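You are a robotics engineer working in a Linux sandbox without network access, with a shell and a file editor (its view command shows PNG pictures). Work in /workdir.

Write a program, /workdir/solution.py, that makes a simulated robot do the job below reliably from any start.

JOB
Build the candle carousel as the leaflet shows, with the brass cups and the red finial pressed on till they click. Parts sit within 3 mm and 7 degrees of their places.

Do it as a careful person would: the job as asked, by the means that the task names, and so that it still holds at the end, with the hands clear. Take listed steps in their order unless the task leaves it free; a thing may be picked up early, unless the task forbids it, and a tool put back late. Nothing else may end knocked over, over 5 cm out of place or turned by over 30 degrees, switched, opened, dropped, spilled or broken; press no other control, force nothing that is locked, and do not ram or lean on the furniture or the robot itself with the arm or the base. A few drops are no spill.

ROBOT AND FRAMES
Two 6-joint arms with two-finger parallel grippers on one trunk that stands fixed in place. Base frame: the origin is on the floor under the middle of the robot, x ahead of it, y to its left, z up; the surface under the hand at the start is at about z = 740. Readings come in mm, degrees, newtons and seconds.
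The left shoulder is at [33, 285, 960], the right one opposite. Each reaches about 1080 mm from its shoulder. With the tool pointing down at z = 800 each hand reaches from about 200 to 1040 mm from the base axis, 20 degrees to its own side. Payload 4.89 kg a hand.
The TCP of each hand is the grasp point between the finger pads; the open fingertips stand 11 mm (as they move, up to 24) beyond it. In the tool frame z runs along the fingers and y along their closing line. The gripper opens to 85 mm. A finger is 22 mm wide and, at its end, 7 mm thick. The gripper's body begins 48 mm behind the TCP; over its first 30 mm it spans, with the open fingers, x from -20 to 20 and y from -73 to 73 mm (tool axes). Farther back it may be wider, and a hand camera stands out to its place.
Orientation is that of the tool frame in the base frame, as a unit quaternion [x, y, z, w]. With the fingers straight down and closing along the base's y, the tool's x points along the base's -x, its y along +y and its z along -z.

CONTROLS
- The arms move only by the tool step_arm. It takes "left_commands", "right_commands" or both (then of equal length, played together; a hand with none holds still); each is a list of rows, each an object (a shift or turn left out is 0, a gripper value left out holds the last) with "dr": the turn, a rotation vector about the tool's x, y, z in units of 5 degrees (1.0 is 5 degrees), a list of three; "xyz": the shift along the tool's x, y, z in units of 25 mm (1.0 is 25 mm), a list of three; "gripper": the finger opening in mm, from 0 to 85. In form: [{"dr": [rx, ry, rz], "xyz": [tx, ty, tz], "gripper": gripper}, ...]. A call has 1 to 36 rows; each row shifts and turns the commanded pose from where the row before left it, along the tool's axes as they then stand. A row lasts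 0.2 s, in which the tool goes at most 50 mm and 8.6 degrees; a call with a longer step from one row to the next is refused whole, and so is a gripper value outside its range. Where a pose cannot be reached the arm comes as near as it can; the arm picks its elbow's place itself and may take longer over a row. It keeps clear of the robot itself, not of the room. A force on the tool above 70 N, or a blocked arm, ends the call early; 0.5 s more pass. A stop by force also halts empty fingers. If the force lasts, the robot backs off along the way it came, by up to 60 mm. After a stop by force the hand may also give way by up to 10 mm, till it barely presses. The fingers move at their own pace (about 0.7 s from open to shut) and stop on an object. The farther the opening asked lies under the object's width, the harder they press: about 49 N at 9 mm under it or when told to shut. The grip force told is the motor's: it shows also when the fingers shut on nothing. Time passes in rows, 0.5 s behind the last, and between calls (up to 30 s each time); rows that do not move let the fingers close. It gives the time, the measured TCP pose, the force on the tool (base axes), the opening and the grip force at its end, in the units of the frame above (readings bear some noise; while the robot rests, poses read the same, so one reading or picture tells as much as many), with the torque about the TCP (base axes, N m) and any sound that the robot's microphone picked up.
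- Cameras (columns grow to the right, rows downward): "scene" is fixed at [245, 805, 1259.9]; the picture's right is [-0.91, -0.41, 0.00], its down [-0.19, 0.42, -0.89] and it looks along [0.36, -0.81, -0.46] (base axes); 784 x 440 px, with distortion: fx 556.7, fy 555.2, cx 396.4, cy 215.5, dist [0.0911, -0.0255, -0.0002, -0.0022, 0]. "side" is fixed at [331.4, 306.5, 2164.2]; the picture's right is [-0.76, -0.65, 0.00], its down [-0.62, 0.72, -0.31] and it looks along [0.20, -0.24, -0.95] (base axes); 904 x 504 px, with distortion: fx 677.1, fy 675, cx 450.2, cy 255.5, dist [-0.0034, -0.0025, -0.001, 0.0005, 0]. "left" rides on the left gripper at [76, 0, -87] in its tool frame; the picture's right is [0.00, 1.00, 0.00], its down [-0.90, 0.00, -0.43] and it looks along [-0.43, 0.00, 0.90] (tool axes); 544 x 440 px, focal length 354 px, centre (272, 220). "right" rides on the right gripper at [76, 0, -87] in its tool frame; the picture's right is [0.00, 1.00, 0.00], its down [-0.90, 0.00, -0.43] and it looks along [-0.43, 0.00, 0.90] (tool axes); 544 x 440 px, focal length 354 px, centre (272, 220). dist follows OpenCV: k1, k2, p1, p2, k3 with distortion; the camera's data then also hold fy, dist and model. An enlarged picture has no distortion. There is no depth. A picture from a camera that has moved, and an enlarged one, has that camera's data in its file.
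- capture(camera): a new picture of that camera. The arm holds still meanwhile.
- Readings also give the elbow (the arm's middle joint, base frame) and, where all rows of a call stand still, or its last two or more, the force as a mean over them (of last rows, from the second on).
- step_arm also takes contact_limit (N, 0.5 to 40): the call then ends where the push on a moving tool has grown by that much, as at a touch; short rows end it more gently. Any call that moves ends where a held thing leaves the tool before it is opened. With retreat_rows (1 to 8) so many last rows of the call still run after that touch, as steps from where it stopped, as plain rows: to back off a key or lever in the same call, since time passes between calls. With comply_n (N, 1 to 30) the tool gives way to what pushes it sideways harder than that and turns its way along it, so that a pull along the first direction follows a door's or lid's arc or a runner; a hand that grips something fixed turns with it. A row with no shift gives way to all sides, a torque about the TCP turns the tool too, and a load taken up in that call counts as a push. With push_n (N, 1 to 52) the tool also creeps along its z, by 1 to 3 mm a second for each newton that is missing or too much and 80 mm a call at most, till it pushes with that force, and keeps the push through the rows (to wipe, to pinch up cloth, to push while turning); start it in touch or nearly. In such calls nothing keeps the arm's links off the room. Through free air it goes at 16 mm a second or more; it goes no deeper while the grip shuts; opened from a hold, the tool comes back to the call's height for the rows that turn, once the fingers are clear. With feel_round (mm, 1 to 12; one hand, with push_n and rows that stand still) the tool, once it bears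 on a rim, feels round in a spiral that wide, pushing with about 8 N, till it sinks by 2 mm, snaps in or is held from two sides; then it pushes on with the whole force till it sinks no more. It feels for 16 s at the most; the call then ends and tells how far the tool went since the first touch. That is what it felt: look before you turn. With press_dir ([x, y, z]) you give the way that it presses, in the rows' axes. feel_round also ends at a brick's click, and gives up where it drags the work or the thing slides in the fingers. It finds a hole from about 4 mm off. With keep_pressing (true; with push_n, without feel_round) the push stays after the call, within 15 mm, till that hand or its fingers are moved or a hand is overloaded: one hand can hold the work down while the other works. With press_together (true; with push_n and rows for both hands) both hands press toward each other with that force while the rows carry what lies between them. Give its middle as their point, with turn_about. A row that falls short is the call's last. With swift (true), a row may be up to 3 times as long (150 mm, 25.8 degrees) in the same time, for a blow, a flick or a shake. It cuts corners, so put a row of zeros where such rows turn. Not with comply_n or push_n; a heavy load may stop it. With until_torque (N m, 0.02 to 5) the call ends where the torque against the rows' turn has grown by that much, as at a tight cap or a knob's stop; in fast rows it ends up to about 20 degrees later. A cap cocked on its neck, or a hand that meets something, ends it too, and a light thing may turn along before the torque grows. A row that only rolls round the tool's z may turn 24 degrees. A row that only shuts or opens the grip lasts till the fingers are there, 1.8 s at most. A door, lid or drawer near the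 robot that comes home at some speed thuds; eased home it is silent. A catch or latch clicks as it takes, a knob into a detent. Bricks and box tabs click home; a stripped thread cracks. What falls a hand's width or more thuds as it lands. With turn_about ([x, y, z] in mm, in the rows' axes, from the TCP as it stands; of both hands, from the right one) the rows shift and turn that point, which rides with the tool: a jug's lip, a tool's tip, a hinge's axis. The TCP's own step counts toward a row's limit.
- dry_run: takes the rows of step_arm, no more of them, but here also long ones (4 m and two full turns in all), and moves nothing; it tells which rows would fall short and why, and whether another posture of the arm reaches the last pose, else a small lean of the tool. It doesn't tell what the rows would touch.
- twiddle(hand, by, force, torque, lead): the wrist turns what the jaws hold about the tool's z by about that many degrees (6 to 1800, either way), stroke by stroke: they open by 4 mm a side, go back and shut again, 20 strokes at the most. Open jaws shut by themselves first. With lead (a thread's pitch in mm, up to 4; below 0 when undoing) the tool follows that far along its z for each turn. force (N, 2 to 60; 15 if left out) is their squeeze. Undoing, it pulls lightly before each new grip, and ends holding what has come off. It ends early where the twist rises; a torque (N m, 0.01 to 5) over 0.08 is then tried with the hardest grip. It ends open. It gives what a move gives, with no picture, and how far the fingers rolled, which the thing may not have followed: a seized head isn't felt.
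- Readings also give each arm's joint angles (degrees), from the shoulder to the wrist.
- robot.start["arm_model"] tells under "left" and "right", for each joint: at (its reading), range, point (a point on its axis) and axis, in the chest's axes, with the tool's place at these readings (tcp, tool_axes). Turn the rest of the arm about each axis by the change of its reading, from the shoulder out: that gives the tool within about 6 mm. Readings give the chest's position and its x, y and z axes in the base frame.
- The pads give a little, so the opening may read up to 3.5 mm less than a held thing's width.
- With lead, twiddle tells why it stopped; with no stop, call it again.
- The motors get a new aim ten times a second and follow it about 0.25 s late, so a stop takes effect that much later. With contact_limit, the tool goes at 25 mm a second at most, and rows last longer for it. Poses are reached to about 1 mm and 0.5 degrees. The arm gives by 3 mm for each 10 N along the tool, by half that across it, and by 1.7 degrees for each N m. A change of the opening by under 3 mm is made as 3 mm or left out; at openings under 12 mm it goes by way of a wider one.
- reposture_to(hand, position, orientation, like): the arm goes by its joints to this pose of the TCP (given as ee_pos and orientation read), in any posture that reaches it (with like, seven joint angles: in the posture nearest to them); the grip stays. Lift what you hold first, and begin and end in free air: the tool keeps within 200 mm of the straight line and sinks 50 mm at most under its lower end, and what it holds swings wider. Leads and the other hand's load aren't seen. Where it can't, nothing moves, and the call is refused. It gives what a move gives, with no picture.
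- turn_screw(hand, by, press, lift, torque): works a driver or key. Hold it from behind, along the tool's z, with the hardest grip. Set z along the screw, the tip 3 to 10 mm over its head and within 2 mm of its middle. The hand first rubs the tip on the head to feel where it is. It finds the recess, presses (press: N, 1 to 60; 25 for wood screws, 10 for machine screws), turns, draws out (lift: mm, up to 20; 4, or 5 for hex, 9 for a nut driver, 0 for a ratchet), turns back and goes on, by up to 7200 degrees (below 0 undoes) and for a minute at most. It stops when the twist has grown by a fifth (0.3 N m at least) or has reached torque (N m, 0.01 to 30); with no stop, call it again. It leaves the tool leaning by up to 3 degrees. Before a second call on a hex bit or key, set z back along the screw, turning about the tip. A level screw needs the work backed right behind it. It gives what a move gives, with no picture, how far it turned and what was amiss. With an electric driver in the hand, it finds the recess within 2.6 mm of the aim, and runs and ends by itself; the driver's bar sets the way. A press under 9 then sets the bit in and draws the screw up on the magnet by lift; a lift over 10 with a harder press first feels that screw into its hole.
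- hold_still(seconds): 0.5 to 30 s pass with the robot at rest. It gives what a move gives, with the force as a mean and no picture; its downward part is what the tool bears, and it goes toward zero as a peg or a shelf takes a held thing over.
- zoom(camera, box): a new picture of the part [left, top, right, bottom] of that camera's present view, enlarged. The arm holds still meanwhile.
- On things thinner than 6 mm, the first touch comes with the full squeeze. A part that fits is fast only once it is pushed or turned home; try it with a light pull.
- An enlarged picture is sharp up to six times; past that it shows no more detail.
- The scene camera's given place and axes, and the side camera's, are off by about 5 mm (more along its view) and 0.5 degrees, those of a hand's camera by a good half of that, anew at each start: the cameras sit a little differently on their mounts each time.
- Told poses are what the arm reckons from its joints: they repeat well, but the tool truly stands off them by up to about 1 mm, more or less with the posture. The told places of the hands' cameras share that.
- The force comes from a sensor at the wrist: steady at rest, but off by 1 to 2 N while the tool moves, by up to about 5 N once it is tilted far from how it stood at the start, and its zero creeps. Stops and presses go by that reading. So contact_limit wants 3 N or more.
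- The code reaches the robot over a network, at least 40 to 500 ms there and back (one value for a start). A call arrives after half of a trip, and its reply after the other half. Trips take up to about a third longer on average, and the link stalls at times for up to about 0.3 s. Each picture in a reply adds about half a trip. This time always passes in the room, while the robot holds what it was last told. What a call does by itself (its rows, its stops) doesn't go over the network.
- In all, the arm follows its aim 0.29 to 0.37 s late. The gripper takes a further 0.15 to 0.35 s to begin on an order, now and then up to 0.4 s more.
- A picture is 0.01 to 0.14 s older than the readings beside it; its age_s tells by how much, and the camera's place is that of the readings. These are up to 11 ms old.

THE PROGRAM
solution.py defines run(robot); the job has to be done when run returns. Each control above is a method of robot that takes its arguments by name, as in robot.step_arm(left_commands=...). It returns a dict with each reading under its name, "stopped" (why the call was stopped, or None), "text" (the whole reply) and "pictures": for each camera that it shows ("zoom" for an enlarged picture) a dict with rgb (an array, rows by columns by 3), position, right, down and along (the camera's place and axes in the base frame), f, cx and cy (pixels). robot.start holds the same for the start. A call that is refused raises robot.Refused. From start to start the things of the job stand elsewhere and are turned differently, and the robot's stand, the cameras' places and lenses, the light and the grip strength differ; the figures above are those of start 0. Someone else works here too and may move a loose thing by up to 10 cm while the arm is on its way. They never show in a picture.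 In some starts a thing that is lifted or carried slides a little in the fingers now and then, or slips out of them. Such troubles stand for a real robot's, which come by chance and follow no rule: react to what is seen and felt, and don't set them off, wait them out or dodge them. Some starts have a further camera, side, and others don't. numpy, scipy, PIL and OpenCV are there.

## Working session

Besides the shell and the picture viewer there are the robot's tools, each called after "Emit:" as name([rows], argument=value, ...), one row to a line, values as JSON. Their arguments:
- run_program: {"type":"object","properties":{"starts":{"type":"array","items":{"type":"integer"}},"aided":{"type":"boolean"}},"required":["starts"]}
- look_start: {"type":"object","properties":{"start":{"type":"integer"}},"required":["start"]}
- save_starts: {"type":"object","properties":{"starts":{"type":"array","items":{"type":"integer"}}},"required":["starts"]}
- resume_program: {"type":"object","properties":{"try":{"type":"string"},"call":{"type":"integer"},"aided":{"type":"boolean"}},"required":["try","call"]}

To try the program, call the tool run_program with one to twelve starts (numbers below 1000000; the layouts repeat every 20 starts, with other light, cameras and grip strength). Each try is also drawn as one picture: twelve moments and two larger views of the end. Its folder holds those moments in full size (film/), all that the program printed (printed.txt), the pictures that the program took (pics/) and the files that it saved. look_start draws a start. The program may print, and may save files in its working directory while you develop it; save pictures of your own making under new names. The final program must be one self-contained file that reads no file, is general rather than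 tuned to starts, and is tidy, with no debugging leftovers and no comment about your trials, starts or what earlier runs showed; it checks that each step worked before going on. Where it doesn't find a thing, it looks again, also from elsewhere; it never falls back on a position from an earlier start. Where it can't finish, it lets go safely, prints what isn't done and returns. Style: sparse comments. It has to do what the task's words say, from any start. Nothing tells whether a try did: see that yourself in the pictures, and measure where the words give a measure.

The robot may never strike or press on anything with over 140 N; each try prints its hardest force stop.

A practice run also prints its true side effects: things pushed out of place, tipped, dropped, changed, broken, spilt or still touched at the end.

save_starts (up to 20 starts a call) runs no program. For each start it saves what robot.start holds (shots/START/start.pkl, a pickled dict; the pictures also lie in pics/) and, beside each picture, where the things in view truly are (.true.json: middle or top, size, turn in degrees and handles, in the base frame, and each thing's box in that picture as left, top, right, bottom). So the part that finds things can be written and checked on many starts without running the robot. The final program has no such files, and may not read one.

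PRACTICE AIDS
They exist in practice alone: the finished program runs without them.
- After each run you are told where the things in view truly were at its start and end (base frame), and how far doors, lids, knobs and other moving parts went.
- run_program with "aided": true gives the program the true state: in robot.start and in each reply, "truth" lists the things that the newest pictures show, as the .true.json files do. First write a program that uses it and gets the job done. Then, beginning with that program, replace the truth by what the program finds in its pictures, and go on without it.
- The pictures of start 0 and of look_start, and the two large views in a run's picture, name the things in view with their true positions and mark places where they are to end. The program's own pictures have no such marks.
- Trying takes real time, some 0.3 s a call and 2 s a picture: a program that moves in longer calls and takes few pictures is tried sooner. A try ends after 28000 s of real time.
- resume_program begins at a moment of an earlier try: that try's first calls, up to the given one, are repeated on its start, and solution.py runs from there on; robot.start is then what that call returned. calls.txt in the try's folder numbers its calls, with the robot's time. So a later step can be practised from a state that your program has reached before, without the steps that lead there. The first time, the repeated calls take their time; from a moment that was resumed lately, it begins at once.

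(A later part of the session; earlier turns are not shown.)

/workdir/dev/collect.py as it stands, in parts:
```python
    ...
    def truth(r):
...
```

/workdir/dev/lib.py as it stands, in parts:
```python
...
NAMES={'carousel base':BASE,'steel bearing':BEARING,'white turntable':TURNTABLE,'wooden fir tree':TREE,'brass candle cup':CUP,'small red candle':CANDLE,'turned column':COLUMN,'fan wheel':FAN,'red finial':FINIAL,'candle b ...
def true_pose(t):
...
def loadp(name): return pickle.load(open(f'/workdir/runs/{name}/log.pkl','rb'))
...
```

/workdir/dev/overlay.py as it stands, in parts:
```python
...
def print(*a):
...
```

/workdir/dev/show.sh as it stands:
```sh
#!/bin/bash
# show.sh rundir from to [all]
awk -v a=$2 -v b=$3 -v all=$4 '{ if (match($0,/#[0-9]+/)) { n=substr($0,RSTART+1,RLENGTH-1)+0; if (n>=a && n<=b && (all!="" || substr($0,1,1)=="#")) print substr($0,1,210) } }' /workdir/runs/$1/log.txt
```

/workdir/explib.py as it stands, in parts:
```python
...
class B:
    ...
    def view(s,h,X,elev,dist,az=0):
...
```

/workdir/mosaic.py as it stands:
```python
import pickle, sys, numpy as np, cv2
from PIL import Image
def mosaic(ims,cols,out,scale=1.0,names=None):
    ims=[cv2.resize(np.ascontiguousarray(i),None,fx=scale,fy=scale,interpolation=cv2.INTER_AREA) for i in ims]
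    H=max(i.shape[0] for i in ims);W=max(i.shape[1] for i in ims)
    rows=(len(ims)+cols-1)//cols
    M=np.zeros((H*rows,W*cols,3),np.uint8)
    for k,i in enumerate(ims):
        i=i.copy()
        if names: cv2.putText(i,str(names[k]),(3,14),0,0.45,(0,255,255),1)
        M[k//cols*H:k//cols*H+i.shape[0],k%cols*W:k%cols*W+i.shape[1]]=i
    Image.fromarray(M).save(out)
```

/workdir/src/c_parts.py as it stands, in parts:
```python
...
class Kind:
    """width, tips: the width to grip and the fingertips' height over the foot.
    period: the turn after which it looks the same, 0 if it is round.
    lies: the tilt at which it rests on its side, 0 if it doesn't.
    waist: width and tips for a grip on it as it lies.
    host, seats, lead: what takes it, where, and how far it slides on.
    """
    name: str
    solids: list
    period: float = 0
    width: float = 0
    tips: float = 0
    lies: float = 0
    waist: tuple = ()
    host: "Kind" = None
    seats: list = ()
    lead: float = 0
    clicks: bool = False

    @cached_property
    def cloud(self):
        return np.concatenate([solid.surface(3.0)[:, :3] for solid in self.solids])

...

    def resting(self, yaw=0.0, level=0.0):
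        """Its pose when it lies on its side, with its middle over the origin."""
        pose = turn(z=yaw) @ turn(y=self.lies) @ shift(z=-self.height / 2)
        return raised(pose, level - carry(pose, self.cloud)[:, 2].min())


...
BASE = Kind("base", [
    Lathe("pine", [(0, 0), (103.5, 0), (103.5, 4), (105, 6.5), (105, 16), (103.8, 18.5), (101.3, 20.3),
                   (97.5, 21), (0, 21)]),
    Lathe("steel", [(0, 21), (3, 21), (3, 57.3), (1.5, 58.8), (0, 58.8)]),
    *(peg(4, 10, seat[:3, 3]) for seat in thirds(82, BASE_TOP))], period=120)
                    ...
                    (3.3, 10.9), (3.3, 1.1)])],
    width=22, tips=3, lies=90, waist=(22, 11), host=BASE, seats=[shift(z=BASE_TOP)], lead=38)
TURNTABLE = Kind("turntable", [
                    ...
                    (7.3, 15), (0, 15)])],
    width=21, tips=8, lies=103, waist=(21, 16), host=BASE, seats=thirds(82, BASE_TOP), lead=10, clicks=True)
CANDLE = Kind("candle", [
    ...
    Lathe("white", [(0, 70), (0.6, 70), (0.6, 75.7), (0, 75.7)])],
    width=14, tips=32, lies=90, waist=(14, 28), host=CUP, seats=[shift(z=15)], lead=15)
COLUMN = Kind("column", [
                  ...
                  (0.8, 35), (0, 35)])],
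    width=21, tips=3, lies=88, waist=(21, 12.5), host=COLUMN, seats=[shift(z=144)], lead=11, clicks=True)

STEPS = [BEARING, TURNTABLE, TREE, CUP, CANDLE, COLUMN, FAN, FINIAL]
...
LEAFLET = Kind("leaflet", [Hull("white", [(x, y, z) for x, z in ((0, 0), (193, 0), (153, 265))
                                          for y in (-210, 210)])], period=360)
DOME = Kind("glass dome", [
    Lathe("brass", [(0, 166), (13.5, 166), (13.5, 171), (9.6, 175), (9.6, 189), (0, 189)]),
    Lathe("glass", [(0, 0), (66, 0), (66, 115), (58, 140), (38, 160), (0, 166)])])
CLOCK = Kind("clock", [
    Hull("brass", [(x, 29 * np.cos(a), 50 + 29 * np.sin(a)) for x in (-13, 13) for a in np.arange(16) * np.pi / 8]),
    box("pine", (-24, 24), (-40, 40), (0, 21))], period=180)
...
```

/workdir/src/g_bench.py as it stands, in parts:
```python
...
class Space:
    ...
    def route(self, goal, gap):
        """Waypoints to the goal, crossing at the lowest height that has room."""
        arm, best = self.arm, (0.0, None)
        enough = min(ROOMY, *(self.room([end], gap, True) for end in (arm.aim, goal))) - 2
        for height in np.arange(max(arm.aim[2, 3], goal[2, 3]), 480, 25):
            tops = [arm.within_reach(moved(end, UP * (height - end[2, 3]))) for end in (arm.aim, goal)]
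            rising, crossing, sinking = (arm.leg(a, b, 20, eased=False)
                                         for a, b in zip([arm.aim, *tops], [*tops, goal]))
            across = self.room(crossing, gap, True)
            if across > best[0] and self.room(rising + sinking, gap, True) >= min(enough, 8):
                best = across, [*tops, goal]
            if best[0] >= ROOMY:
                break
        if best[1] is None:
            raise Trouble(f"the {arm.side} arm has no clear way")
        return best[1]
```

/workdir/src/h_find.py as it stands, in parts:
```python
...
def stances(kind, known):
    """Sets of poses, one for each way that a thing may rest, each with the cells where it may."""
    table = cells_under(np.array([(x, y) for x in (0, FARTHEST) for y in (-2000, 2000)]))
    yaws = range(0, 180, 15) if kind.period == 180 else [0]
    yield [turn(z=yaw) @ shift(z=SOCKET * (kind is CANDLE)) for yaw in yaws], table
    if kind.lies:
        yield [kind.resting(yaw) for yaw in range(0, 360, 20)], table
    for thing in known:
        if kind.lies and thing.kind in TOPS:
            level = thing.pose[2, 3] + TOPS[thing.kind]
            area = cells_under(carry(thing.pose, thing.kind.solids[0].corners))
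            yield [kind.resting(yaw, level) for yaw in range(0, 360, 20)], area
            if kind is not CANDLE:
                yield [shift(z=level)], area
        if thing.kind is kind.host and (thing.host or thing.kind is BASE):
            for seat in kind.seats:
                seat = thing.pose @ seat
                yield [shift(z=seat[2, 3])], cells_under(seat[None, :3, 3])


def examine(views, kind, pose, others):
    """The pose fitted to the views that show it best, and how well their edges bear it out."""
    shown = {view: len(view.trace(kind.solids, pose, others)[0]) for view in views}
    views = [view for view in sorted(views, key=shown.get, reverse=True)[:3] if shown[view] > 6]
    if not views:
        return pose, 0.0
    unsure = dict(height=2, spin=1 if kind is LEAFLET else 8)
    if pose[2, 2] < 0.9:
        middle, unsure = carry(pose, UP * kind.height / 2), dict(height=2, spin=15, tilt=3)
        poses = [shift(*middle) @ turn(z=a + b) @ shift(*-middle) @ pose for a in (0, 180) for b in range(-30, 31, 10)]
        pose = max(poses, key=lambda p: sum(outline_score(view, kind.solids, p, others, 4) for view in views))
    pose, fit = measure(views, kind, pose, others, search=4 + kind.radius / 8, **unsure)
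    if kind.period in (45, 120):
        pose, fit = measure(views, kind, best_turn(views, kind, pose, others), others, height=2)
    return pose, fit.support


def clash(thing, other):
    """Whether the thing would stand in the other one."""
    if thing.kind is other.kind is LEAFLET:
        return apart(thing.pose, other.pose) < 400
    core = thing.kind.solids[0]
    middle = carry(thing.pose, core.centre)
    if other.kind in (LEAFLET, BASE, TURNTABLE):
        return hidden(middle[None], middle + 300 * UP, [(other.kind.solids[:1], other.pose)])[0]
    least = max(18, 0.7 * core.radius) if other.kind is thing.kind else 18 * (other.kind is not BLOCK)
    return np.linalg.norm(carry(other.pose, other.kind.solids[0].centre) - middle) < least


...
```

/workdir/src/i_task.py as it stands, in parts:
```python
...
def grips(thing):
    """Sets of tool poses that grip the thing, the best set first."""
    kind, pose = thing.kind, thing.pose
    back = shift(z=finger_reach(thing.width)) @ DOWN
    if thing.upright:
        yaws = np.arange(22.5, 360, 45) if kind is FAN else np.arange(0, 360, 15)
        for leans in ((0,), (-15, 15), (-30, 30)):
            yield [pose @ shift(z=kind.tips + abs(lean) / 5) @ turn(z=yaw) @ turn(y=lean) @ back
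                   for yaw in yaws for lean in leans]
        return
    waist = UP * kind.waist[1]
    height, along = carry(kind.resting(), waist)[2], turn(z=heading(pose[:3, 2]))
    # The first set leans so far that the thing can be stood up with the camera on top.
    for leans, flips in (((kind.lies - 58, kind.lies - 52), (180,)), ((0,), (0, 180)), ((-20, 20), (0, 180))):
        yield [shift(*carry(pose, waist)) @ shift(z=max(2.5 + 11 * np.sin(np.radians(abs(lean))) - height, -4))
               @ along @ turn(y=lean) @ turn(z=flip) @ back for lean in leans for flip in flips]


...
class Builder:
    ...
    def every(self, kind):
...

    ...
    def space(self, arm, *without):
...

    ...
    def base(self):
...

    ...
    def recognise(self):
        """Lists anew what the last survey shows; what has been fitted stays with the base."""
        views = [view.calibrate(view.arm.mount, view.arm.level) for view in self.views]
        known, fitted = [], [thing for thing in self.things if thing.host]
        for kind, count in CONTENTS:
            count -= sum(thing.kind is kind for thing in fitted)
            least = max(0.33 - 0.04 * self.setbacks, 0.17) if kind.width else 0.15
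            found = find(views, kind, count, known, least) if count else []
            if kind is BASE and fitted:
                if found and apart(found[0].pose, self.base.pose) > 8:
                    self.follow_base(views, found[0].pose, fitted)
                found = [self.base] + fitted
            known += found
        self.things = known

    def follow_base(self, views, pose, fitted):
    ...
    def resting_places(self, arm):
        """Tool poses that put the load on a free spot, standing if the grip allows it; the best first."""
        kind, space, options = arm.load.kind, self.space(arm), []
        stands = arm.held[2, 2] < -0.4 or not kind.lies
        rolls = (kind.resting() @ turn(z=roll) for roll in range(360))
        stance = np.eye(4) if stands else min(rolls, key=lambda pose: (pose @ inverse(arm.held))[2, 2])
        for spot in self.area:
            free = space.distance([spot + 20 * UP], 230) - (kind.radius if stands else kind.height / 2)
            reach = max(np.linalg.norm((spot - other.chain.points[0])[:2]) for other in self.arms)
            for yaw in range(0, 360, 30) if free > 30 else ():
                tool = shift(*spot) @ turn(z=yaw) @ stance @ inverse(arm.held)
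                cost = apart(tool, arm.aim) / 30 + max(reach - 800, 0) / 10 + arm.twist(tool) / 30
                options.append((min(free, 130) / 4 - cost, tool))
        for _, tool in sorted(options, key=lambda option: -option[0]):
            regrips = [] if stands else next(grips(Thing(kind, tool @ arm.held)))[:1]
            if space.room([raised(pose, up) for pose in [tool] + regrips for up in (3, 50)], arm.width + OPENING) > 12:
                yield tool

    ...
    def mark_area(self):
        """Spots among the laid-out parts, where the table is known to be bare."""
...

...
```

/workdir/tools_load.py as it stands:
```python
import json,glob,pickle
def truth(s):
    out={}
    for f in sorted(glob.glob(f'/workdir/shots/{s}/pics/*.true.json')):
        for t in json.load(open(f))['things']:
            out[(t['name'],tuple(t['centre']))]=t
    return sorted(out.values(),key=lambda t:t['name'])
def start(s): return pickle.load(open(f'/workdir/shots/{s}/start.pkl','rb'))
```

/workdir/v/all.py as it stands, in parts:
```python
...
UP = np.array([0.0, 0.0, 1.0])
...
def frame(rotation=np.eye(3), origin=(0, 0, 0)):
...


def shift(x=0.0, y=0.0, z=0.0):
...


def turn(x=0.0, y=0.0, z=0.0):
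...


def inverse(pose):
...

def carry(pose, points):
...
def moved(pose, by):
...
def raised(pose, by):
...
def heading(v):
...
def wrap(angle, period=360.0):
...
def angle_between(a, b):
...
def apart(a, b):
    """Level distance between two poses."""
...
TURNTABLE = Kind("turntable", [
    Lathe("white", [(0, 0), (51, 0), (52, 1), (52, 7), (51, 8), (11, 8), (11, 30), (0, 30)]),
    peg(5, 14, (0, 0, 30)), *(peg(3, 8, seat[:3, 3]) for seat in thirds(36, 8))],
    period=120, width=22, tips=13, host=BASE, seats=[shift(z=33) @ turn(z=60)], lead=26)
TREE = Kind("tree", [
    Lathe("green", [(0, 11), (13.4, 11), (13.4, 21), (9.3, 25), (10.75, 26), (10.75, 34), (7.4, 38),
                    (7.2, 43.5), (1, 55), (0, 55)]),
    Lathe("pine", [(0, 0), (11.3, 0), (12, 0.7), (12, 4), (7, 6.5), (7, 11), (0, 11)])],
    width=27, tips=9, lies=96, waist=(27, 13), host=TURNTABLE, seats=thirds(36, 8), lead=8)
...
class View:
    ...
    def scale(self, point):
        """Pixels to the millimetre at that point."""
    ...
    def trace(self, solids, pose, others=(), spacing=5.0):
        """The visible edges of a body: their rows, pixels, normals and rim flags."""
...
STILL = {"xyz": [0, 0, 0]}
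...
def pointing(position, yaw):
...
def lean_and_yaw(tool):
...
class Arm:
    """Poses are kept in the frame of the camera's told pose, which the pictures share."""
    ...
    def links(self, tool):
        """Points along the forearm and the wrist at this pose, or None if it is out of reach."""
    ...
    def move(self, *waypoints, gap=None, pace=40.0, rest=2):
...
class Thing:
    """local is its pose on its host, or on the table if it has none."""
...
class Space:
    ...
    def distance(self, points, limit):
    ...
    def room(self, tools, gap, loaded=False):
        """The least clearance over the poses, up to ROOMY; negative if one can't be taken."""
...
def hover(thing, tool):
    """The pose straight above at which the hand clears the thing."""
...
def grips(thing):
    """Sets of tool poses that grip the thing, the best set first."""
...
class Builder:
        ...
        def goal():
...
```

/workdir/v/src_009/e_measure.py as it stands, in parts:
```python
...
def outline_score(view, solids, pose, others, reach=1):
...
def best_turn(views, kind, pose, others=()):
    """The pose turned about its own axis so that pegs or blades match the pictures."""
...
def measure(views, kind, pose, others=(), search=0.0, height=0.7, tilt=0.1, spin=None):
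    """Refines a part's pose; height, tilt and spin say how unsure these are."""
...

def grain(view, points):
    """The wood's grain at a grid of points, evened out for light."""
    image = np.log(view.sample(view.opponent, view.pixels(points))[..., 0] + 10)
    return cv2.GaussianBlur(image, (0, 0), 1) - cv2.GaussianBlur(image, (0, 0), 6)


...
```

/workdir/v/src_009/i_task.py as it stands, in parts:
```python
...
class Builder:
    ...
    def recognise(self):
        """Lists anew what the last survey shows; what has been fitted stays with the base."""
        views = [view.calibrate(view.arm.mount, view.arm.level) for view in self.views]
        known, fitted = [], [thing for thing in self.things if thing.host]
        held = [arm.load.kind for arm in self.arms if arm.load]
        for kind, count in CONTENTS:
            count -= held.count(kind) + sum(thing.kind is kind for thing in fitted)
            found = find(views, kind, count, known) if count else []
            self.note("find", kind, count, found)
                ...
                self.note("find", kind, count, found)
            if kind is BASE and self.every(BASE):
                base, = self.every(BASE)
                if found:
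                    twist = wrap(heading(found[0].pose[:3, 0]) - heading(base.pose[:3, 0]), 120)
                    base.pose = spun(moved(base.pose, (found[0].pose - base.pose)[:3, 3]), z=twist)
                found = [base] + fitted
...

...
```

```bash
cd /workdir; grep " end " runs/010_start103/log.txt; dev/show.sh 010_start104 393 440 | grep -v "find \(leaf\|base\|cl\|candle b\|glass\)" | cut -c1-180; dev/show.sh 010_start104 401 405 all | grep "^ " | cut -c1-150
```

```text
#440 end bearing [0. 0. 0.] tilt 0 yaw 0
#440 end turntable [0. 1. 0.] tilt 0 yaw 2
#440 end tree [1.  1.2 0. ] tilt 0 yaw 0
#440 end tree [ 0. -1.  0.] tilt 0 yaw 0
#440 end tree [-2.   1.8  0. ] tilt 0 yaw 0
#440 end column [0. 1. 0.] tilt 0 yaw 0
#440 end fan wheel [0. 1. 0.] tilt 0 yaw 0
#440 end candle [1. 0. 0.] tilt 0 yaw 0
#440 end candle [ 0. -0.  0.] tilt 0 yaw 0
#440 end candle [0. 1. 0.] tilt 0 yaw 0
#440 end finial [0. 1. 2.] tilt 0 yaw 0
#440 end brass cup [0. 1. 0.] tilt 0 yaw 0
#440 end brass cup [ 0. -0.  0.] tilt 0 yaw 0
#440 end brass cup [0. 0. 0.] tilt 0 yaw 0
#395 inspect finial at [730.5 221.6   9. ] x=[ 0.2 -0.7 -0.9 -0.2 -0.5  0.1] s=0.98 n=156 | true-est [-1.   0.2  1.3] tilt 88
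#397 inspect finial at [731.2 221.8  10. ] x=[ 0.8  0.2  1.   0.1  0.2 -0.2] s=0.90 n=320 | true-est [-1.7 -0.   0.4] tilt 88
#401 inspect finial at [730.6 222.    9.9] x=[-0.6  0.2 -0.1 -0.1 -0.2  0.2] s=0.81 n=152 | true-est [-1.1  0.7  0.4] tilt 88
#402 set_down
#403 TROUBLE Looking again: the left arm did not get there (stopped in row 12 (left hand): the held thing left the tool; the commanded pose is now the measured one)
#419 find finial 1/1 [0.81 [704 177  10] 88] next [0.54 [714 178   0] 0]
#419 take finial left lean=30 twist=166 gap=37.0
#420 TROUBLE Looking again: the left arm has no clear way
#434 find finial 1/1 [0.56 [729 177  10] 88] next [0.68 [709 179  10] 88]
#434 take finial left lean=30 twist=5 gap=37.0
#437 inspect finial at [728.8 177.1   9.9] x=[ 0.3 -2.1  0.1  0.   0.  -0.4] s=0.36 n=156 | true-est [10.6  0.5 -0.5] tilt 108
#437 TROUBLE Looking again: the finial is not where it was
  #402 t=958.1 l 6r  [752.6, 214.2, 794.5] F [1.2, 0.5, 1.6] g 20.7 48.9  
  #403 t=962.3 l 36r  [699.5, 219.4, 794.7] F [1.8, 1.1, 1.7] g 11.3 0.0 stopped in row 12 (left hand): the held thing left the tool; the commanded po
  #404 t=963.7 l 3r  [699.6, 219.4, 794.7] F [1.61, 1.25, 1.86] g 11.3 0.0  
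  #405 t=966.4 l 9r  [699.2, 219.6, 844.4] F [0.6, 0.6, 1.7] g 11.3 0.0  
```

```bash
cd /workdir; dev/show.sh 010_start101 128 170 | grep -v "find " | cut -c1-180; dev/show.sh 010_start101 146 158 all | grep "^ " | cut -c1-150; dev/show.sh 010_start101 205 260 | grep -v "find " | cut -c1-180;
```

```text
#128 inspect base at [595.  -70.4  -2.4] x=[ 0.3 -0.3  0.  -0.   0.  -0. ] s=0.89 n=200 | true-est [0.  0.4 2. ] tilt 0
#129 hold bearing x=[ 0.1 -0.2  0.1  0.1] sd=[0.3 0.4 0.5 0. ] s=0.79/1 held=[-0.6 -0.2 25.4] 0 | true-est [ 0.7 -0.2  1.5] tilt 0
#131 hold bearing x=[ 0.1 -0.2  0.   0.1] sd=[0.3 0.4 0.5 0. ] s=0.80/1 held=[-0.6 -0.2 25.4] 0 | true-est [0.1 0.7 1.6] tilt 0
#134 press 8 off [-0.2  0.1  1.1] -> [-0.2  0.1  1.1] 
#137 inspect bearing at [595.3 -70.   18.6] x=[ 0.3  0.4  0.   0.   0.1 -0. ] s=0.77 n=269 | true-est [-0.3  0.   2.4] tilt 0
#137 take turntable left lean=0 twist=0 gap=38.0
#140 inspect turntable at [604.5 136.7  -0.7] x=[-1.3  0.9 -0.5 -0.   0.   0.4] s=0.90 n=614 | true-est [ 1.5 -0.7  0.7] tilt 0
#142 inspect turntable at [604.5 136.7  -0.6] x=[ 0.1 -0.   0.1 -0.  -0.  -0. ] s=0.89 n=1180 | true-est [ 1.4 -0.7  0.6] tilt 0
#146 inspect turntable at [605.  135.6  -0.6] x=[ 0.4 -1.  -0.  -0.   0.   0.1] s=0.92 n=478 | true-est [ 1.  -0.7  0.6] tilt 0
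#149 inspect base at [594.7 -69.1  -3.3] x=[-0.7  1.   0.   0.  -0.  -0.3] s=0.69 n=154 | true-est [ 0.3 -0.9  2.9] tilt 0
#150 hold turntable x=[ 0.2  0.1 -0.1 -0.1] sd=[0.1 0.2 0.2 0.1] s=0.89/1 held=[-1.  -0.4 36.3] 0 | true-est [ 0.8 -2.   0.4] tilt 0
#152 hold turntable x=[ 0.1  0.1 -0.  -0.1] sd=[0.1 0.2 0.2 0.1] s=0.86/1 held=[-1.  -0.4 36.3] 0 | true-est [ 0.3 -2.   0. ] tilt 0
#162 press 8 off [-0.3  0.3 26.4] -> [0.2 0.5 3. ] 
#165 hold turntable x=[ 0.1  0.1  0.1 -0.1] sd=[0.1 0.2 0.2 0.1] s=0.85/1 held=[-1.  -0.4 36.3] 0 | true-est [ 0.5 -1.2 -0. ] tilt 0
  #147 t=512.2 l 6r  [604.2, 135.2, 801.1] F [0.0, -0.3, -0.8] g 22.0 53.7  
  #148 t=519.0 l 27r  [621.0, -119.1, 904.1] F [0.1, -0.16, -0.63] g 22.0 53.1  
  #151 t=523.6 l 12r  [594.6, -69.1, 840.3] F [0.07, -0.33, -0.3] g 22.0 53.5  
  #153 t=526.6 l 25r {'contact_limit': 4} [594.3, -68.8, 832.5] F [0.2, -0.1, -0.5] g 22.0 53.5 stopped in row 8 (left hand): TOUCH 
  #154 t=528.3 l 4r  [594.5, -68.7, 828.4] F [0.04, -0.21, -0.33] g 22.0 53.4  
  #155 t=530.0 l 4r  [594.5, -68.8, 825.1] F [0.07, -0.24, 0.02] g 22.0 53.6  
  #156 t=531.8 l 4r  [594.5, -68.7, 820.8] F [0.44, -0.12, -0.17] g 22.0 54.0  
  #157 t=533.5 l 4r  [594.6, -68.5, 817.8] F [0.02, -0.21, -0.1] g 22.0 54.0  
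  #158 t=535.2 l 4r  [594.6, -68.6, 813.6] F [0.15, -0.2, -0.28] g 22.0 53.9  
#205 press 8 off [-2.   3.2 28.6] -> [-2.   3.6 28.6] 
#208 hold turntable x=[ 0.1  0.   0.2 -0.1] sd=[0.1 0.2 0.2 0.1] s=0.88/1 held=[-1.  -0.4 36.3] 0 | true-est [ 0.8 -1.5  0.2] tilt 0
#212 press 8 off [ 1.6 -3.5 28.8] -> [ 1.8 -3.7 28.8] 
#213 TROUBLE Looking again: the turntable does not go on
#215 set_down
#217 hold turntable x=[ 0.3 -0.2 -0.2 -0. ] sd=[0.1 0.2 0.2 0.1] s=0.83/1 held=[-1.  -0.4 36.3] 0 | true-est [ 0.3 -1.7  0.8] tilt 0
#233 take turntable left lean=0 twist=7 gap=38.0
#236 inspect turntable at [439.5  79.4  -0.9] x=[ 0.2  0.9  1.6 -0.   0.  -0.2] s=0.89 n=618 | true-est [ 1.5 -1.4  0.9] tilt 0
#238 inspect turntable at [439.5  79.4  -0.9] x=[ 0.1  0.   0.1 -0.  -0.   0. ] s=0.88 n=1186 | true-est [ 1.5 -1.4  0.9] tilt 0
#242 inspect turntable at [439.5  78.5  -0.8] x=[-0.1 -0.8  0.1 -0.   0.  -0. ] s=0.90 n=487 | true-est [ 0.5 -0.6  0.8] tilt 0
#245 inspect base at [596.2 -70.1  -3.3] x=[ 1.5 -1.  -0.  -0.   0.  -0.9] s=0.73 n=138 | true-est [-0.2  1.1  2.9] tilt 0
#246 hold turntable x=[ 0.1 -0.2  0.  -0. ] sd=[0.1 0.2 0.2 0.1] s=0.90/1 held=[-0.9 -0.4 35.6] 0 | true-est [ 1.2 -1.3  1.1] tilt 0
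#248 hold turntable x=[ 0.1 -0.2  0.1 -0. ] sd=[0.1 0.2 0.2 0.1] s=0.89/1 held=[-0.9 -0.4 35.6] 0 | true-est [ 0.7 -1.2  0.5] tilt 0
#252 press 8 off [-0.9  0.6 26.9] -> [-1.   1.4 26.2] 
#255 hold turntable x=[ 0.1 -0.2  0.1 -0. ] sd=[0.1 0.2 0.2 0.1] s=0.89/1 held=[-0.9 -0.4 35.6] 0 | true-est [ 0.1 -0.9  0.8] tilt 0
#259 press 8 off [-1.2  1.9  2.8] -> [-1.1  1.9  2.8] 
```

```bash
cd /workdir; python3 - <<'EOF'
p='/workdir/src/c_parts.py'; s=open(p).read()
s=s.replace("    lies: the tilt at which it rests on its side, 0 if it doesn't.\n","    lies: the tilts at which it rests on its side.\n").replace("    lies: float = 0\n","    lies: tuple = ()\n")
s=s.replace('''    def resting(self, yaw=0.0, level=0.0):
        """Its pose when it lies on its side, with its middle over the origin."""
        pose = turn(z=yaw) @ turn(y=self.lies) @ shift(z=-self.height / 2)''','''    def resting(self, tilt, yaw=0.0, level=0.0):
        """Its pose when it rests at that tilt, with its middle over the origin."""
        pose = turn(z=yaw) @ turn(y=tilt) @ shift(z=-self.height / 2)''')
for a,b in (("lies=90, waist=(22","lies=(90,), waist=(22"),("lies=96","lies=(90, 101)"),("lies=103","lies=(103,)"),("lies=90, waist=(14","lies=(90,), waist=(14"),("lies=91","lies=(91,)"),("lies=88","lies=(88, 108)")): s=s.replace(a,b)
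s=s.replace("seats=[shift(z=144)], lead=11","seats=[shift(z=145)], lead=10")
open(p,'w').write(s)

p='/workdir/src/h_find.py'; s=open(p).read()
s=s.replace("kind.resting(yaw) for","kind.resting(kind.lies[0], yaw) for").replace("kind.resting(yaw, level) for","kind.resting(kind.lies[0], yaw, level) for")
a=s.index('def examine'); b=s.index('def clash')
s=s[:a]+'''def examine(views, kind, pose, others):
    """The pose fitted to the views that show it best, and how well their edges bear it out."""
    shown = {view: len(view.trace(kind.solids, pose, others)[0]) for view in views}
    views = [view for view in sorted(views, key=shown.get, reverse=True)[:3] if shown[view] > 6]
    if not views:
        return pose, 0.0
    if pose[2, 2] < 0.8:
        return measure_lying(views, kind, pose, others, search=4 + kind.radius / 8)
    pose, fit = measure(views, kind, pose, others, search=4 + kind.radius / 8, height=2,
                        spin=1 if kind is LEAFLET else 8)
    if kind.period in (45, 120):
        pose, fit = measure(views, kind, best_turn(views, kind, pose, others), others, height=2)
    return pose, fit.support


'''+s[b:]
open(p,'w').write(s)

p='/workdir/src/e_measure.py'; s=open(p).read()
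s=s.replace('''def grain(view''','''def measure_lying(views, kind, pose, others, search):
    """As measure, for a part on its side that may point either way and rest at any of its tilts."""
    middle, level = carry(pose, UP * kind.height / 2) * [1, 1, 0], carry(pose, kind.cloud)[:, 2].min()
    reach, best = int(search * views[0].scale(middle)) + 1, (pose, 0.0)
    for tilt, ahead in product(kind.lies, heading(pose[:3, 2]) + np.array([0, 180])):
        poses = [moved(kind.resting(tilt, ahead + yaw, level), middle) for yaw in range(-30, 31, 10)]
        start = max(poses, key=lambda p: sum(outline_score(view, kind.solids, p, others, reach) for view in views))
        fitted, fit = measure(views, kind, start, others, search, height=2, tilt=3, spin=12)
        best = max(best, (fitted, fit.support), key=lambda option: option[1])
    return best


def grain(view''')
open(p,'w').write(s)

p='/workdir/src/i_task.py'; s=open(p).read()
s=s.replace('''    waist = UP * kind.waist[1]
    height, along = carry(kind.resting(), waist)[2], turn(z=heading(pose[:3, 2]))
''','''    waist, tilt = carry(pose, UP * kind.waist[1]), angle_between(pose[:3, 2], UP)
    height, along = waist[2] - thing.cloud[:, 2].min(), turn(z=heading(pose[:3, 2]))
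''').replace("((kind.lies - 58, kind.lies - 52), (180,))","((tilt - 58, tilt - 52), (180,))").replace("yield [shift(*carry(pose, waist)) @","yield [shift(*waist) @")
s=s.replace("(kind.resting() @ turn(z=roll) for","(kind.resting(kind.lies[0]) @ turn(z=roll) for")
s=s.replace('''            if kind is BASE and fitted:
                if found and apart(found[0].pose, self.base.pose) > 8:
                    self.follow_base(views, found[0].pose, fitted)
                found = [self.base] + fitted
''','''            if kind is BASE and self.every(BASE):
                if found and apart(found[0].pose, self.base.pose) > 8:
                    self.follow_base(views, found[0].pose, fitted)
                found = [self.base] + fitted
''')
open(p,'w').write(s)
EOF
cd dev; cat > t_plan.py <<'EOF'
# offline planning test: perfect arm, perfect sight, random fallen parts
exec(open('lib.py').read())
import random, traceback
class Fake:
    class Refused(Exception): pass
    def __init__(s,n): s.start=start(n)
def send(self, rows, **o):
    if not hasattr(self,'cmd'): self.cmd=self.tool
    r=dict(self.reply)
    for row in rows:
        assert np.linalg.norm(row['xyz'])*25<=50 and np.linalg.norm(row.get('dr',[0,0,0]))*5<=8.6,row
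        self.cmd=self.cmd@frame(turn(*np.multiply(row.get('dr',[0,0,0]),5))[:3,:3],np.multiply(row['xyz'],25))
        if 'gripper' in row: r[self.side+'_finger_gap']=max(row['gripper'],getattr(self,'stop',0))
    r[self.side+'_ee_pos']=self.cmd[:3,3]-self.bias; r[self.side+'_orientation']=Rotation.from_matrix(self.cmd[:3,:3]).as_quat(); r['stopped']=None
    self.reply=r
Arm.send=send
_sink=Arm.sink
Arm.sink=lambda self,d,l,p: _sink(self,d-{1.5:3,1.2:10}.get(p,0),l,p)
def press(self,f): self.snapped=f>20
Arm.press=press
class B(Builder):
    def inspect(s,*a,**k): pass
    def check_hold(s,arm): return False
    def take(s,arm,thing,grip,gap):
        arm.stop=thing.width; s.log.append(f"{thing.kind.name[:4]}{arm.side[0].upper()}{np.linalg.norm(lean_and_yaw(thing.pose@grip)[0]):.0f}")
        Builder.take(s,arm,thing,grip,gap); arm.stop=0
def world(n):
    T=[Thing(NAMES[t['name']],true_pose(t)) for t in truth(n) if t['name'] in NAMES]
    clock=[t for t in T if t.kind is CLOCK]
    d=clock[0].pose[:2,3]-[520,445] if clock else np.zeros(2)
    T=[t for t in T if t.kind is not DOME]+[Thing(DOME,shift(695+d[0],480+d[1]))]
    x=820+d[0]; ok=[y for y in range(-150,151,10) if all(t.cloud[(abs(t.cloud[:,1]-y)<215)][:,0].max(initial=0)<x-10 for t in T)]
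    if ok: T.append(Thing(LEAFLET,shift(x,min(ok,key=abs))))
    T.append(Thing(LEAFLET,shift(x,670+d[1])))
    return T
def trial(n,seed,p):
    rnd=random.Random(seed); b=B(Fake(n)); b.things=world(n); b.log=[]; b.mark_area()
    for a in b.arms: a.move(raised(a.aim,100))
    for kind in STEPS:
        for host,seat in product(b.every(kind.host),kind.seats):
            loose=[t for t in b.every(kind) if not t.host]
            if not loose: b.log.append('?'+kind.name); continue
            if kind.lies and rnd.random()<p:
                t=rnd.choice(loose); sp=b.space(b.arms[0],t); old=t.pose
                for _ in range(100):
                    c=old[:3,3]*[1,1,0]+[rnd.gauss(0,50),rnd.gauss(0,50),0]
                    t.pose=moved(kind.resting(rnd.choice(kind.lies),rnd.uniform(0,360)),c)
                    if sp.distance(t.cloud,30)>1.5 and apart(t.pose,b.base.pose)>105 and not any(clash(t,o) for o in b.things if o is not t): break
                else: t.pose=old
            for i in range(6):
                try:
                    if b.fit(kind,host,seat): break
                except Trouble as e:
                    T=[t for t in b.every(kind) if not t.host]
                    print(n,seed,'TROUBLE',e,b.log[-2:],[(t.pose[:3,3].round(),round(heading(t.pose[:3,2])),round(b.space(b.arms[0],t).distance(t.cloud,50))) for t in T if not t.upright],flush=True)
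                    if DEBUG: raise
                    for a in b.arms: a.load=None; a.stop=0; a.cmd=a.aim=a.home[0]@shift(z=-150); a.send([STILL])
                    if not T: b.things.append(Thing(kind,seat,host))
                    else: t=min(T,key=lambda t:t.upright); t.host,t.local=host,seat
                    break
            else: print(n,seed,'LOOP',b.log[-6:]); t=loose[0]; t.host,t.local=host,seat
    return b
DEBUG=False
if __name__=='__main__':
    for n in eval(sys.argv[1]):
        t0=time.time(); b=trial(n,n+int(sys.argv[3]),float(sys.argv[2])); print(n,f'{time.time()-t0:.0f}s',len(b.log),' '.join(l for l in b.log if not l.endswith(('L0','R0'))),flush=True)
EOF
(timeout 550 python3 t_plan.py "range(0,20,2)" 0 0 > /tmp/a.txt 2>&1 & timeout 550 python3 t_plan.py "range(1,20,2)" 0 0 > /tmp/b.txt 2>&1; wait); cat /tmp/a.txt /tmp/b.txt
```

```text
0 35s 15 finiL30
2 33s 15 finiL30
4 35s 16 coluL15 finiL30
6 36s 15 finiL30
8 41s 15 finiL30
10 48s 16 finiL30
12 40s 17 bearL15 finiR30
14 49s 16 finiL30
16 45s 17 treeL15 finiL30
18 50s 16 treeL15 finiL30
1 43s 15 finiL30
3 37s 15 finiL30
5 5 TROUBLE there is no room to grip the turntable ['bearL0'] []
5 5 TROUBLE the left arm has no clear way ['bearL0', 'treeL0'] []
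5 5 TROUBLE the left arm has no clear way ['treeL0', 'treeL0'] []
5 5 TROUBLE the left arm has no clear way ['treeL0', 'treeL0'] []
5 5 TROUBLE the left arm has no clear way ['treeL0', 'brasL0'] []
5 5 TROUBLE the left arm has no clear way ['brasL0', 'brasL0'] []
5 5 TROUBLE the left arm has no clear way ['brasL0', 'brasL0'] []
5 5 TROUBLE the left arm has no clear way ['brasL0', 'candR0'] []
5 5 TROUBLE the left arm has no clear way ['candR0', 'candR0'] []
5 5 TROUBLE the left arm has no clear way ['candR0', 'candR0'] []
5 5 TROUBLE the left arm has no clear way ['candR0', 'coluL0'] []
5 5 TROUBLE the left arm has no clear way ['coluL0', 'fan R0'] []
5 5 TROUBLE the left arm has no clear way ['fan R0', 'finiL30'] [(array([420.,  79.,  10.]), 50, 50)]
5 24s 13 finiL30
7 41s 15 finiL36
9 43s 16 turnL15 finiL30
11 47s 16 finiR30
13 43s 16 finiL30
15 42s 15 finiL30
17 54s 16 brasL30 finiL30
19 19 TROUBLE there is no room to grip the tree ['treeL0', 'treeR0'] []
19 19 TROUBLE the left arm has no clear way ['treeR0', 'brasL0'] []
19 19 TROUBLE the left arm has no clear way ['brasL0', 'brasL0'] []
19 19 TROUBLE the left arm has no clear way ['brasL0', 'brasR0'] []
19 19 TROUBLE the left arm has no clear way ['brasR0', 'candR0'] []
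19 19 TROUBLE the left arm has no clear way ['candR0', 'candR0'] []
19 19 TROUBLE the left arm has no clear way ['candR0', 'candR0'] []
19 19 TROUBLE the left arm has no clear way ['candR0', 'coluL0'] []
19 19 TROUBLE the left arm has no clear way ['coluL0', 'fan R0'] []
19 19 TROUBLE the left arm has no clear way ['fan R0', 'finiL20'] [(array([711.,  96.,  10.]), 29, 35)]
19 35s 13 finiL20
```

```bash
cd /workdir/dev; cat > t2.py <<'EOF'
exec(open('t_plan.py').read().split("if __name__")[0])
for n in (5,19):
    b=B(Fake(n)); b.things=world(n)
    print(n,[(t.kind.name[:5],*t.pose[:2,3].round().astype(int).tolist()) for t in b.things])
    for a in b.arms:
        p=a.home[0]@shift(z=-150); print(a.side,p[:3,3],a.links(p) is None,b.space(a).room([p],40), a.chain.limits.T, a.home[1])
    for t in b.things:
        if t.kind in (TURNTABLE,TREE):
            print(t.kind.name,t.pose[:2,3],[[round(max(b.space(a,t).room([g,raised(g,25),hover(t,g)],t.width+16) for g in gs),1) for gs in grips(t)] for a in b.arms])
EOF
python3 t2.py
```

```text
5 [('brass', 499, 306), ('brass', 785, -47), ('brass', 786, 169), ('candl', 557, -144), ('base', 640, 73), ('fan w', 727, -190), ('finia', 420, 79), ('candl', 550, -99), ('candl', 557, -144), ('candl', 564, -188), ('beari', 692, 286), ('colum', 739, 238), ('turnt', 683, 438), ('tree', 639, -73), ('tree', 494, 209), ('tree', 800, 296), ('glass', 695, 480), ('leafl', 820, 40), ('leafl', 820, 670)]
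left [540.3 328.3 483.8] False 25.0 [[-170.  -95.    2.  -66. -170. -175.]
 [ 170.  112.  164.  273.  170.  175.]] [ -5.1  -2.1 102.2 100.1  90.   -5.1]
right [ 620.6 -116.   399.6] False 25.0 [[-170.  -95.    2.  -66. -170. -175.]
 [ 170.  112.  164.  273.  170.  175.]] [ 16.3  21.   87.7 108.7  90.   16.4]
turntable [683. 438.] [[-1.0, -1.0, np.float64(0.7)], [-1.0, -1.0, -1.0]]
tree [639. -73.] [[25.0, 25.0, 25.0], [25.0, 25.0, 25.0]]
tree [494. 209.] [[25.0, 25.0, 25.0], [25.0, 25.0, 25.0]]
tree [800. 296.] [[np.float64(21.5), 25.0, 25.0], [-1.0, -1.0, -1.0]]
19 [('brass', 743, 341), ('brass', 777, 192), ('brass', 764, -33), ('base', 571, 67), ('fan w', 610, -147), ('finia', 711, 96), ('candl', 451, -103), ('candl', 438, -146), ('candl', 425, -189), ('beari', 696, 206), ('colum', 752, 265), ('turnt', 595, 272), ('tree', 351, 192), ('tree', 775, 19), ('tree', 725, 450), ('glass', 695, 480), ('leafl', 820, 0), ('leafl', 820, 670)]
left [610.2 469.1 489.9] False 25.0 [[-170.  -95.    2.  -66. -170. -175.]
 [ 170.  112.  164.  273.  170.  175.]] [-19.2   6.5  92.3  98.9  90.  -19.1]
right [622.5 -76.6 417.6] False 25.0 [[-170.  -95.    2.  -66. -170. -175.]
 [ 170.  112.  164.  273.  170.  175.]] [ 19.7  23.1  81.9 105.   90.   19.7]
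turntable [595. 272.] [[25.0, 25.0, 25.0], [25.0, 25.0, 25.0]]
tree [351. 192.] [[25.0, 25.0, 25.0], [25.0, 25.0, 25.0]]
tree [775.  19.] [[np.float64(20.4), np.float64(23.0), np.float64(23.5)], [np.float64(20.4), np.float64(23.0), np.float64(23.5)]]
tree [725. 450.] [[-1.0, -1.0, np.float64(0.8)], [-1.0, -1.0, -1.0]]
```

```bash
cd /workdir; python3 - <<'EOF'
p='/workdir/src/g_bench.py'; s=open(p).read()
s=s.replace("for height in np.arange(max(arm.aim[2, 3], goal[2, 3]), 480, 25):","lowest = max(arm.aim[2, 3], goal[2, 3])\n        for height in np.arange(lowest, max(480, lowest + 1), 25):")
open(p,'w').write(s)
p='/workdir/dev/t_plan.py'; s=open(p).read()
s=s.replace("    d=clock[0].pose[:2,3]-[520,445] if clock else np.zeros(2)\n","    d=clock[0].pose[:2,3]-[520,445] if clock else np.array([0,150.])\n    T=[t for i,t in enumerate(T) if not any(u.kind is t.kind and apart(u.pose,t.pose)<5 for u in T[:i])]\n")
s=s.replace("a.cmd=a.aim=a.home[0]@shift(z=-150)","a.cmd=a.aim=pointing((400,560*np.sign(a.chain.points[0,1]),340),0)")
open(p,'w').write(s)
EOF
cd dev; (timeout 570 python3 t_plan.py "range(0,20,2)" 0.6 0 > /tmp/a.txt 2>&1 & timeout 570 python3 t_plan.py "range(1,20,2)" 0.6 0 > /tmp/b.txt 2>&1; wait); cat /tmp/a.txt /tmp/b.txt | cut -c1-200
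```

```text
0 45s 19 treeL32 brasR45 candL32 finiL30
2 55s 24 treeL32 brasL45 brasL45 candR32 coluL33 finiL30
4 46s 21 bearL20 bearL32 treeL43 brasL45 candR32 coluR33 finiL30
6 45s 20 treeL32 brasL45 candR32 finiL30
8 58s 24 bearL32 treeL43 treeL32 brasL45 brasL45 candR32 coluL33 finiL30
10 65s 25 bearL32 treeL32 brasL20 brasL45 candL32 coluL33 finiL30
12 43s 21 bearL32 treeL32 brasR45 candR32 candR32 finiL30
14 51s 24 bearL32 treeL32 brasL45 candR38 coluL33 finiL30
16 16 TROUBLE there is no room to grip the candle ['candR32', 'candR0'] [(array([ 442., -120.,    7.]), 24, 5)]
16 58s 21 bearL32 treeL32 brasL45 candR32 finiL30
18 56s 23 bearL32 treeL43 brasL45 brasL45 candL32 finiL30
1 57s 22 bearR32 treeL32 brasL45 candR38 candR32 coluL33 finiL30
3 58s 23 bearR32 treeL32 brasL45 coluL33 finiL30
5 54s 20 brasL45 candR32 candR32 coluL33 finiL30
7 52s 23 bearL32 treeR32 brasR45 brasR45 candR32 coluR33 finiL20 finiL30
9 9 TROUBLE the left arm has no clear way ['treeL0', 'treeL20'] [(array([847., 316.,  17.]), -40, 16)]
9 9 TROUBLE there is no room to grip the brass cup ['brasL0', 'brasL0'] [(array([909., 374.,  17.]), -43, 14)]
9 51s 22 bearL32 treeL20 candR32 candL32 coluL33 finiL30
11 11 TROUBLE there is no room to grip the bearing [] [(array([693., 155.,  11.]), 66, 11)]
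11 49s 24 treeL32 treeL20 treeL32 brasL45 candL32 candR32 coluL33 finiR30
13 47s 19 bearR32 treeL32 candL32 finiL30
15 46s 19 treeL32 brasL45 candR32 finiL30
17 66s 24 bearL32 treeL43 brasL45 brasL45 candR32 candL32 finiL30
19 54s 24 treeL32 brasL45 brasL45 candR32 coluL33 finiL30
```

```bash
cd /workdir/dev; cat > t2.py <<'EOF'
exec(open('lib.py').read())
for run in sys.argv[1:]:
    L=loadp(run); out=[]; last=None
    for d in L['views']:
        T={n:p for n,p,h in d['things'] if h or n=='base'}
        if 'turntable' in T:
            r=inverse(T['base'])@T['turntable']; s=f"{wrap(heading(r[:3,0])-60,120):.1f}"
            if s!=last: out.append(f"{d['n']}:{s}")
            last=s
    print(run,*out); out=[]; last=None
    for n,ts in L['truth']:
        y={t['name']:t['yaw'] for t in ts}
        tt=[t for t in ts if t['name']=='white turntable' and t['centre'][2]==795]
        if tt and 'carousel base' in y:
            s=wrap(y['white turntable']-y['carousel base'],120)
            if s!=last: out.append(f"{n}:{s:.0f}")
            last=s
    print('   true',*out)
EOF
python3 t2.py 010_start101 010_start102 010_start103 010_start104; cd ..; grep -h "inspect" runs/010*/log.txt | python3 -c "
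import sys,re,numpy as np,collections
D=collections.defaultdict(list)
for l in sys.stdin:
    m=re.search(r'inspect (.*) at .* s=([\d.]+) n=(\d+) \| true-est \[(.*)\]',l)
    if m and float(m[2])>.45: D[m[1]].append([float(m[2])]+[float(v) for v in m[4].split()])
for k,v in D.items():
    v=np.array(v); print(k,len(v),'min s',v[:,0].min(),'mean',v[:,1:].mean(0).round(1),'sd',v[:,1:].std(0).round(1),'max',abs(v[:,1:]).max(0))
"; grep -h "press 8" runs/010*/log.txt | awk '{print $0}' | sed 's/.*off//' | python3 -c "
import sys,re
print([ (lambda v:(v[2],v[5]))([float(x) for x in re.findall(r'-?[\d.]+',l)]) for l in sys.stdin])"; grep -h SLID runs/010*/log.txt | cut -c1-200
```

```text
010_start101 266:-0.0 277:-1.8 301:-2.0 324:-0.7
   true 160:0 256:-1 280:-2 283:-1 304:0 329:1 330:-1 332:0 392:-1 634:0
010_start102 104:-0.0 138:1.0 160:1.7
   true 96:0 119:1 142:2 144:1 145:2 188:1
010_start103 111:-0.0 122:-0.1 144:-0.6 167:0.2 359:0.1
   true 104:0 125:-2 128:0 149:1 150:0 170:1 172:2
010_start104 110:-0.0 121:0.3 143:-0.3 167:0.9
   true 103:0 146:1 171:2 173:1 201:2 228:1 231:2 261:1 281:2 304:1 361:2
base 67 min s 0.68 mean [-0.2 -0.3  0.7] sd [1.1 1.1 1.5] max [4.9 6.8 3.6]
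bearing 22 min s 0.67 mean [0.  0.3 0.5] sd [0.7 0.3 1.1] max [1.3 0.8 2.4]
turntable 35 min s 0.62 mean [ 0.  -0.1  0.6] sd [0.9 0.7 1.2] max [1.7 1.4 3.3]
tree 48 min s 0.75 mean [-0.2 -0.  -0. ] sd [0.9 0.6 1. ] max [1.8 1.5 2.7]
brass cup 54 min s 0.67 mean [ 0.1 -0.1  0.4] sd [0.7 0.5 1. ] max [1.5 1.5 3.1]
candle 48 min s 0.61 mean [-0.3 -0.1  0.7] sd [0.6 0.8 1.2] max [2.  1.5 3.2]
column 26 min s 0.79 mean [-0.3  0.   0. ] sd [1.  0.7 1. ] max [2.2 1.4 2.2]
fan wheel 16 min s 0.78 mean [ 0.1  0.2 -0.3] sd [0.4 0.5 1.2] max [0.9 1.3 2.7]
finial 21 min s 0.75 mean [-0.4 -0.2  0.6] sd [0.8 0.7 0.8] max [1.7 1.5 1.9]
[(1.1, 1.1), (26.4, 3.0), (25.9, 3.4), (28.7, 28.7), (27.8, 26.9), (27.3, 26.8), (28.6, 28.6), (28.8, 28.8), (26.9, 26.2), (2.8, 2.8), (1.4, 0.9), (2.6, 2.4), (8.8, 2.3), (10.9, 4.0), (9.6, 3.2), (9.5, 3.2), (1.0, 1.0), (1.1, 1.2), (12.2, -1.9), (2.4, 2.3), (1.9, 1.9), (3.9, 4.2), (0.1, 0.1), (0.4, 0.7), (-0.2, -1.3), (-0.9, -0.8), (-0.6, -1.7), (8.4, 1.6), (2.0, 2.0), (7.9, 1.5), (-0.0, -0.0), (-0.4, -0.4), (-0.4, 0.1), (0.1, 0.1), (0.8, 0.7), (1.9, 1.9), (1.6, 1.6), (25.6, 1.3), (0.6, 0.4), (0.8, 0.7), (1.1, 0.2), (7.7, 1.2), (3.6, 3.2), (2.5, 2.4), (1.9, 1.9), (17.3, 4.2), (16.7, 2.7), (15.1, 1.8), (0.4, 0.4), (1.5, 1.7), (1.1, 0.9), (0.9, 0.9), (23.7, 0.5), (-0.1, -0.3), (4.7, -0.6), (0.0, -0.3), (1.8, 1.8), (9.3, 2.4), (8.4, 1.6), (0.8, 1.6), (0.4, 0.4), (0.3, 0.3), (-0.2, -0.2), (1.0, 1.1)]
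#533 hold candle SLID x=[-2.1  2.5  2.3  0.1] sd=[1.1 1.1 0.7 0.1] s=0.76/1 held=[-0.8 -0.6 57.4] 2 | true-est [-2.7 -0.3  5.9] tilt 0
#189 hold brass cup SLID x=[-1.   1.1 -0.9 -0.1] sd=[0.2 0.3 0.3 0. ] s=0.80/1 held=[-1.5 -0.  32.1] 1 | true-est [-0.4  0.3  1.5] tilt 0
#307 hold candle SLID x=[ 1.1  1.3  1.9 -0.2] sd=[1.  1.2 0.6 0.1] s=0.74/1 held=[ 2.9 -0.3 56. ] 2 | true-est [ 2.5  1.9 -1.8] tilt 0
#423 hold finial SLID x=[-0.7  0.6  0.6  0.6] sd=[0.6 0.8 0.7 0. ] s=0.88/1 held=[-0.8  0.  27.2] 0 | true-est [-0.5  0.8  1. ] tilt 0
```

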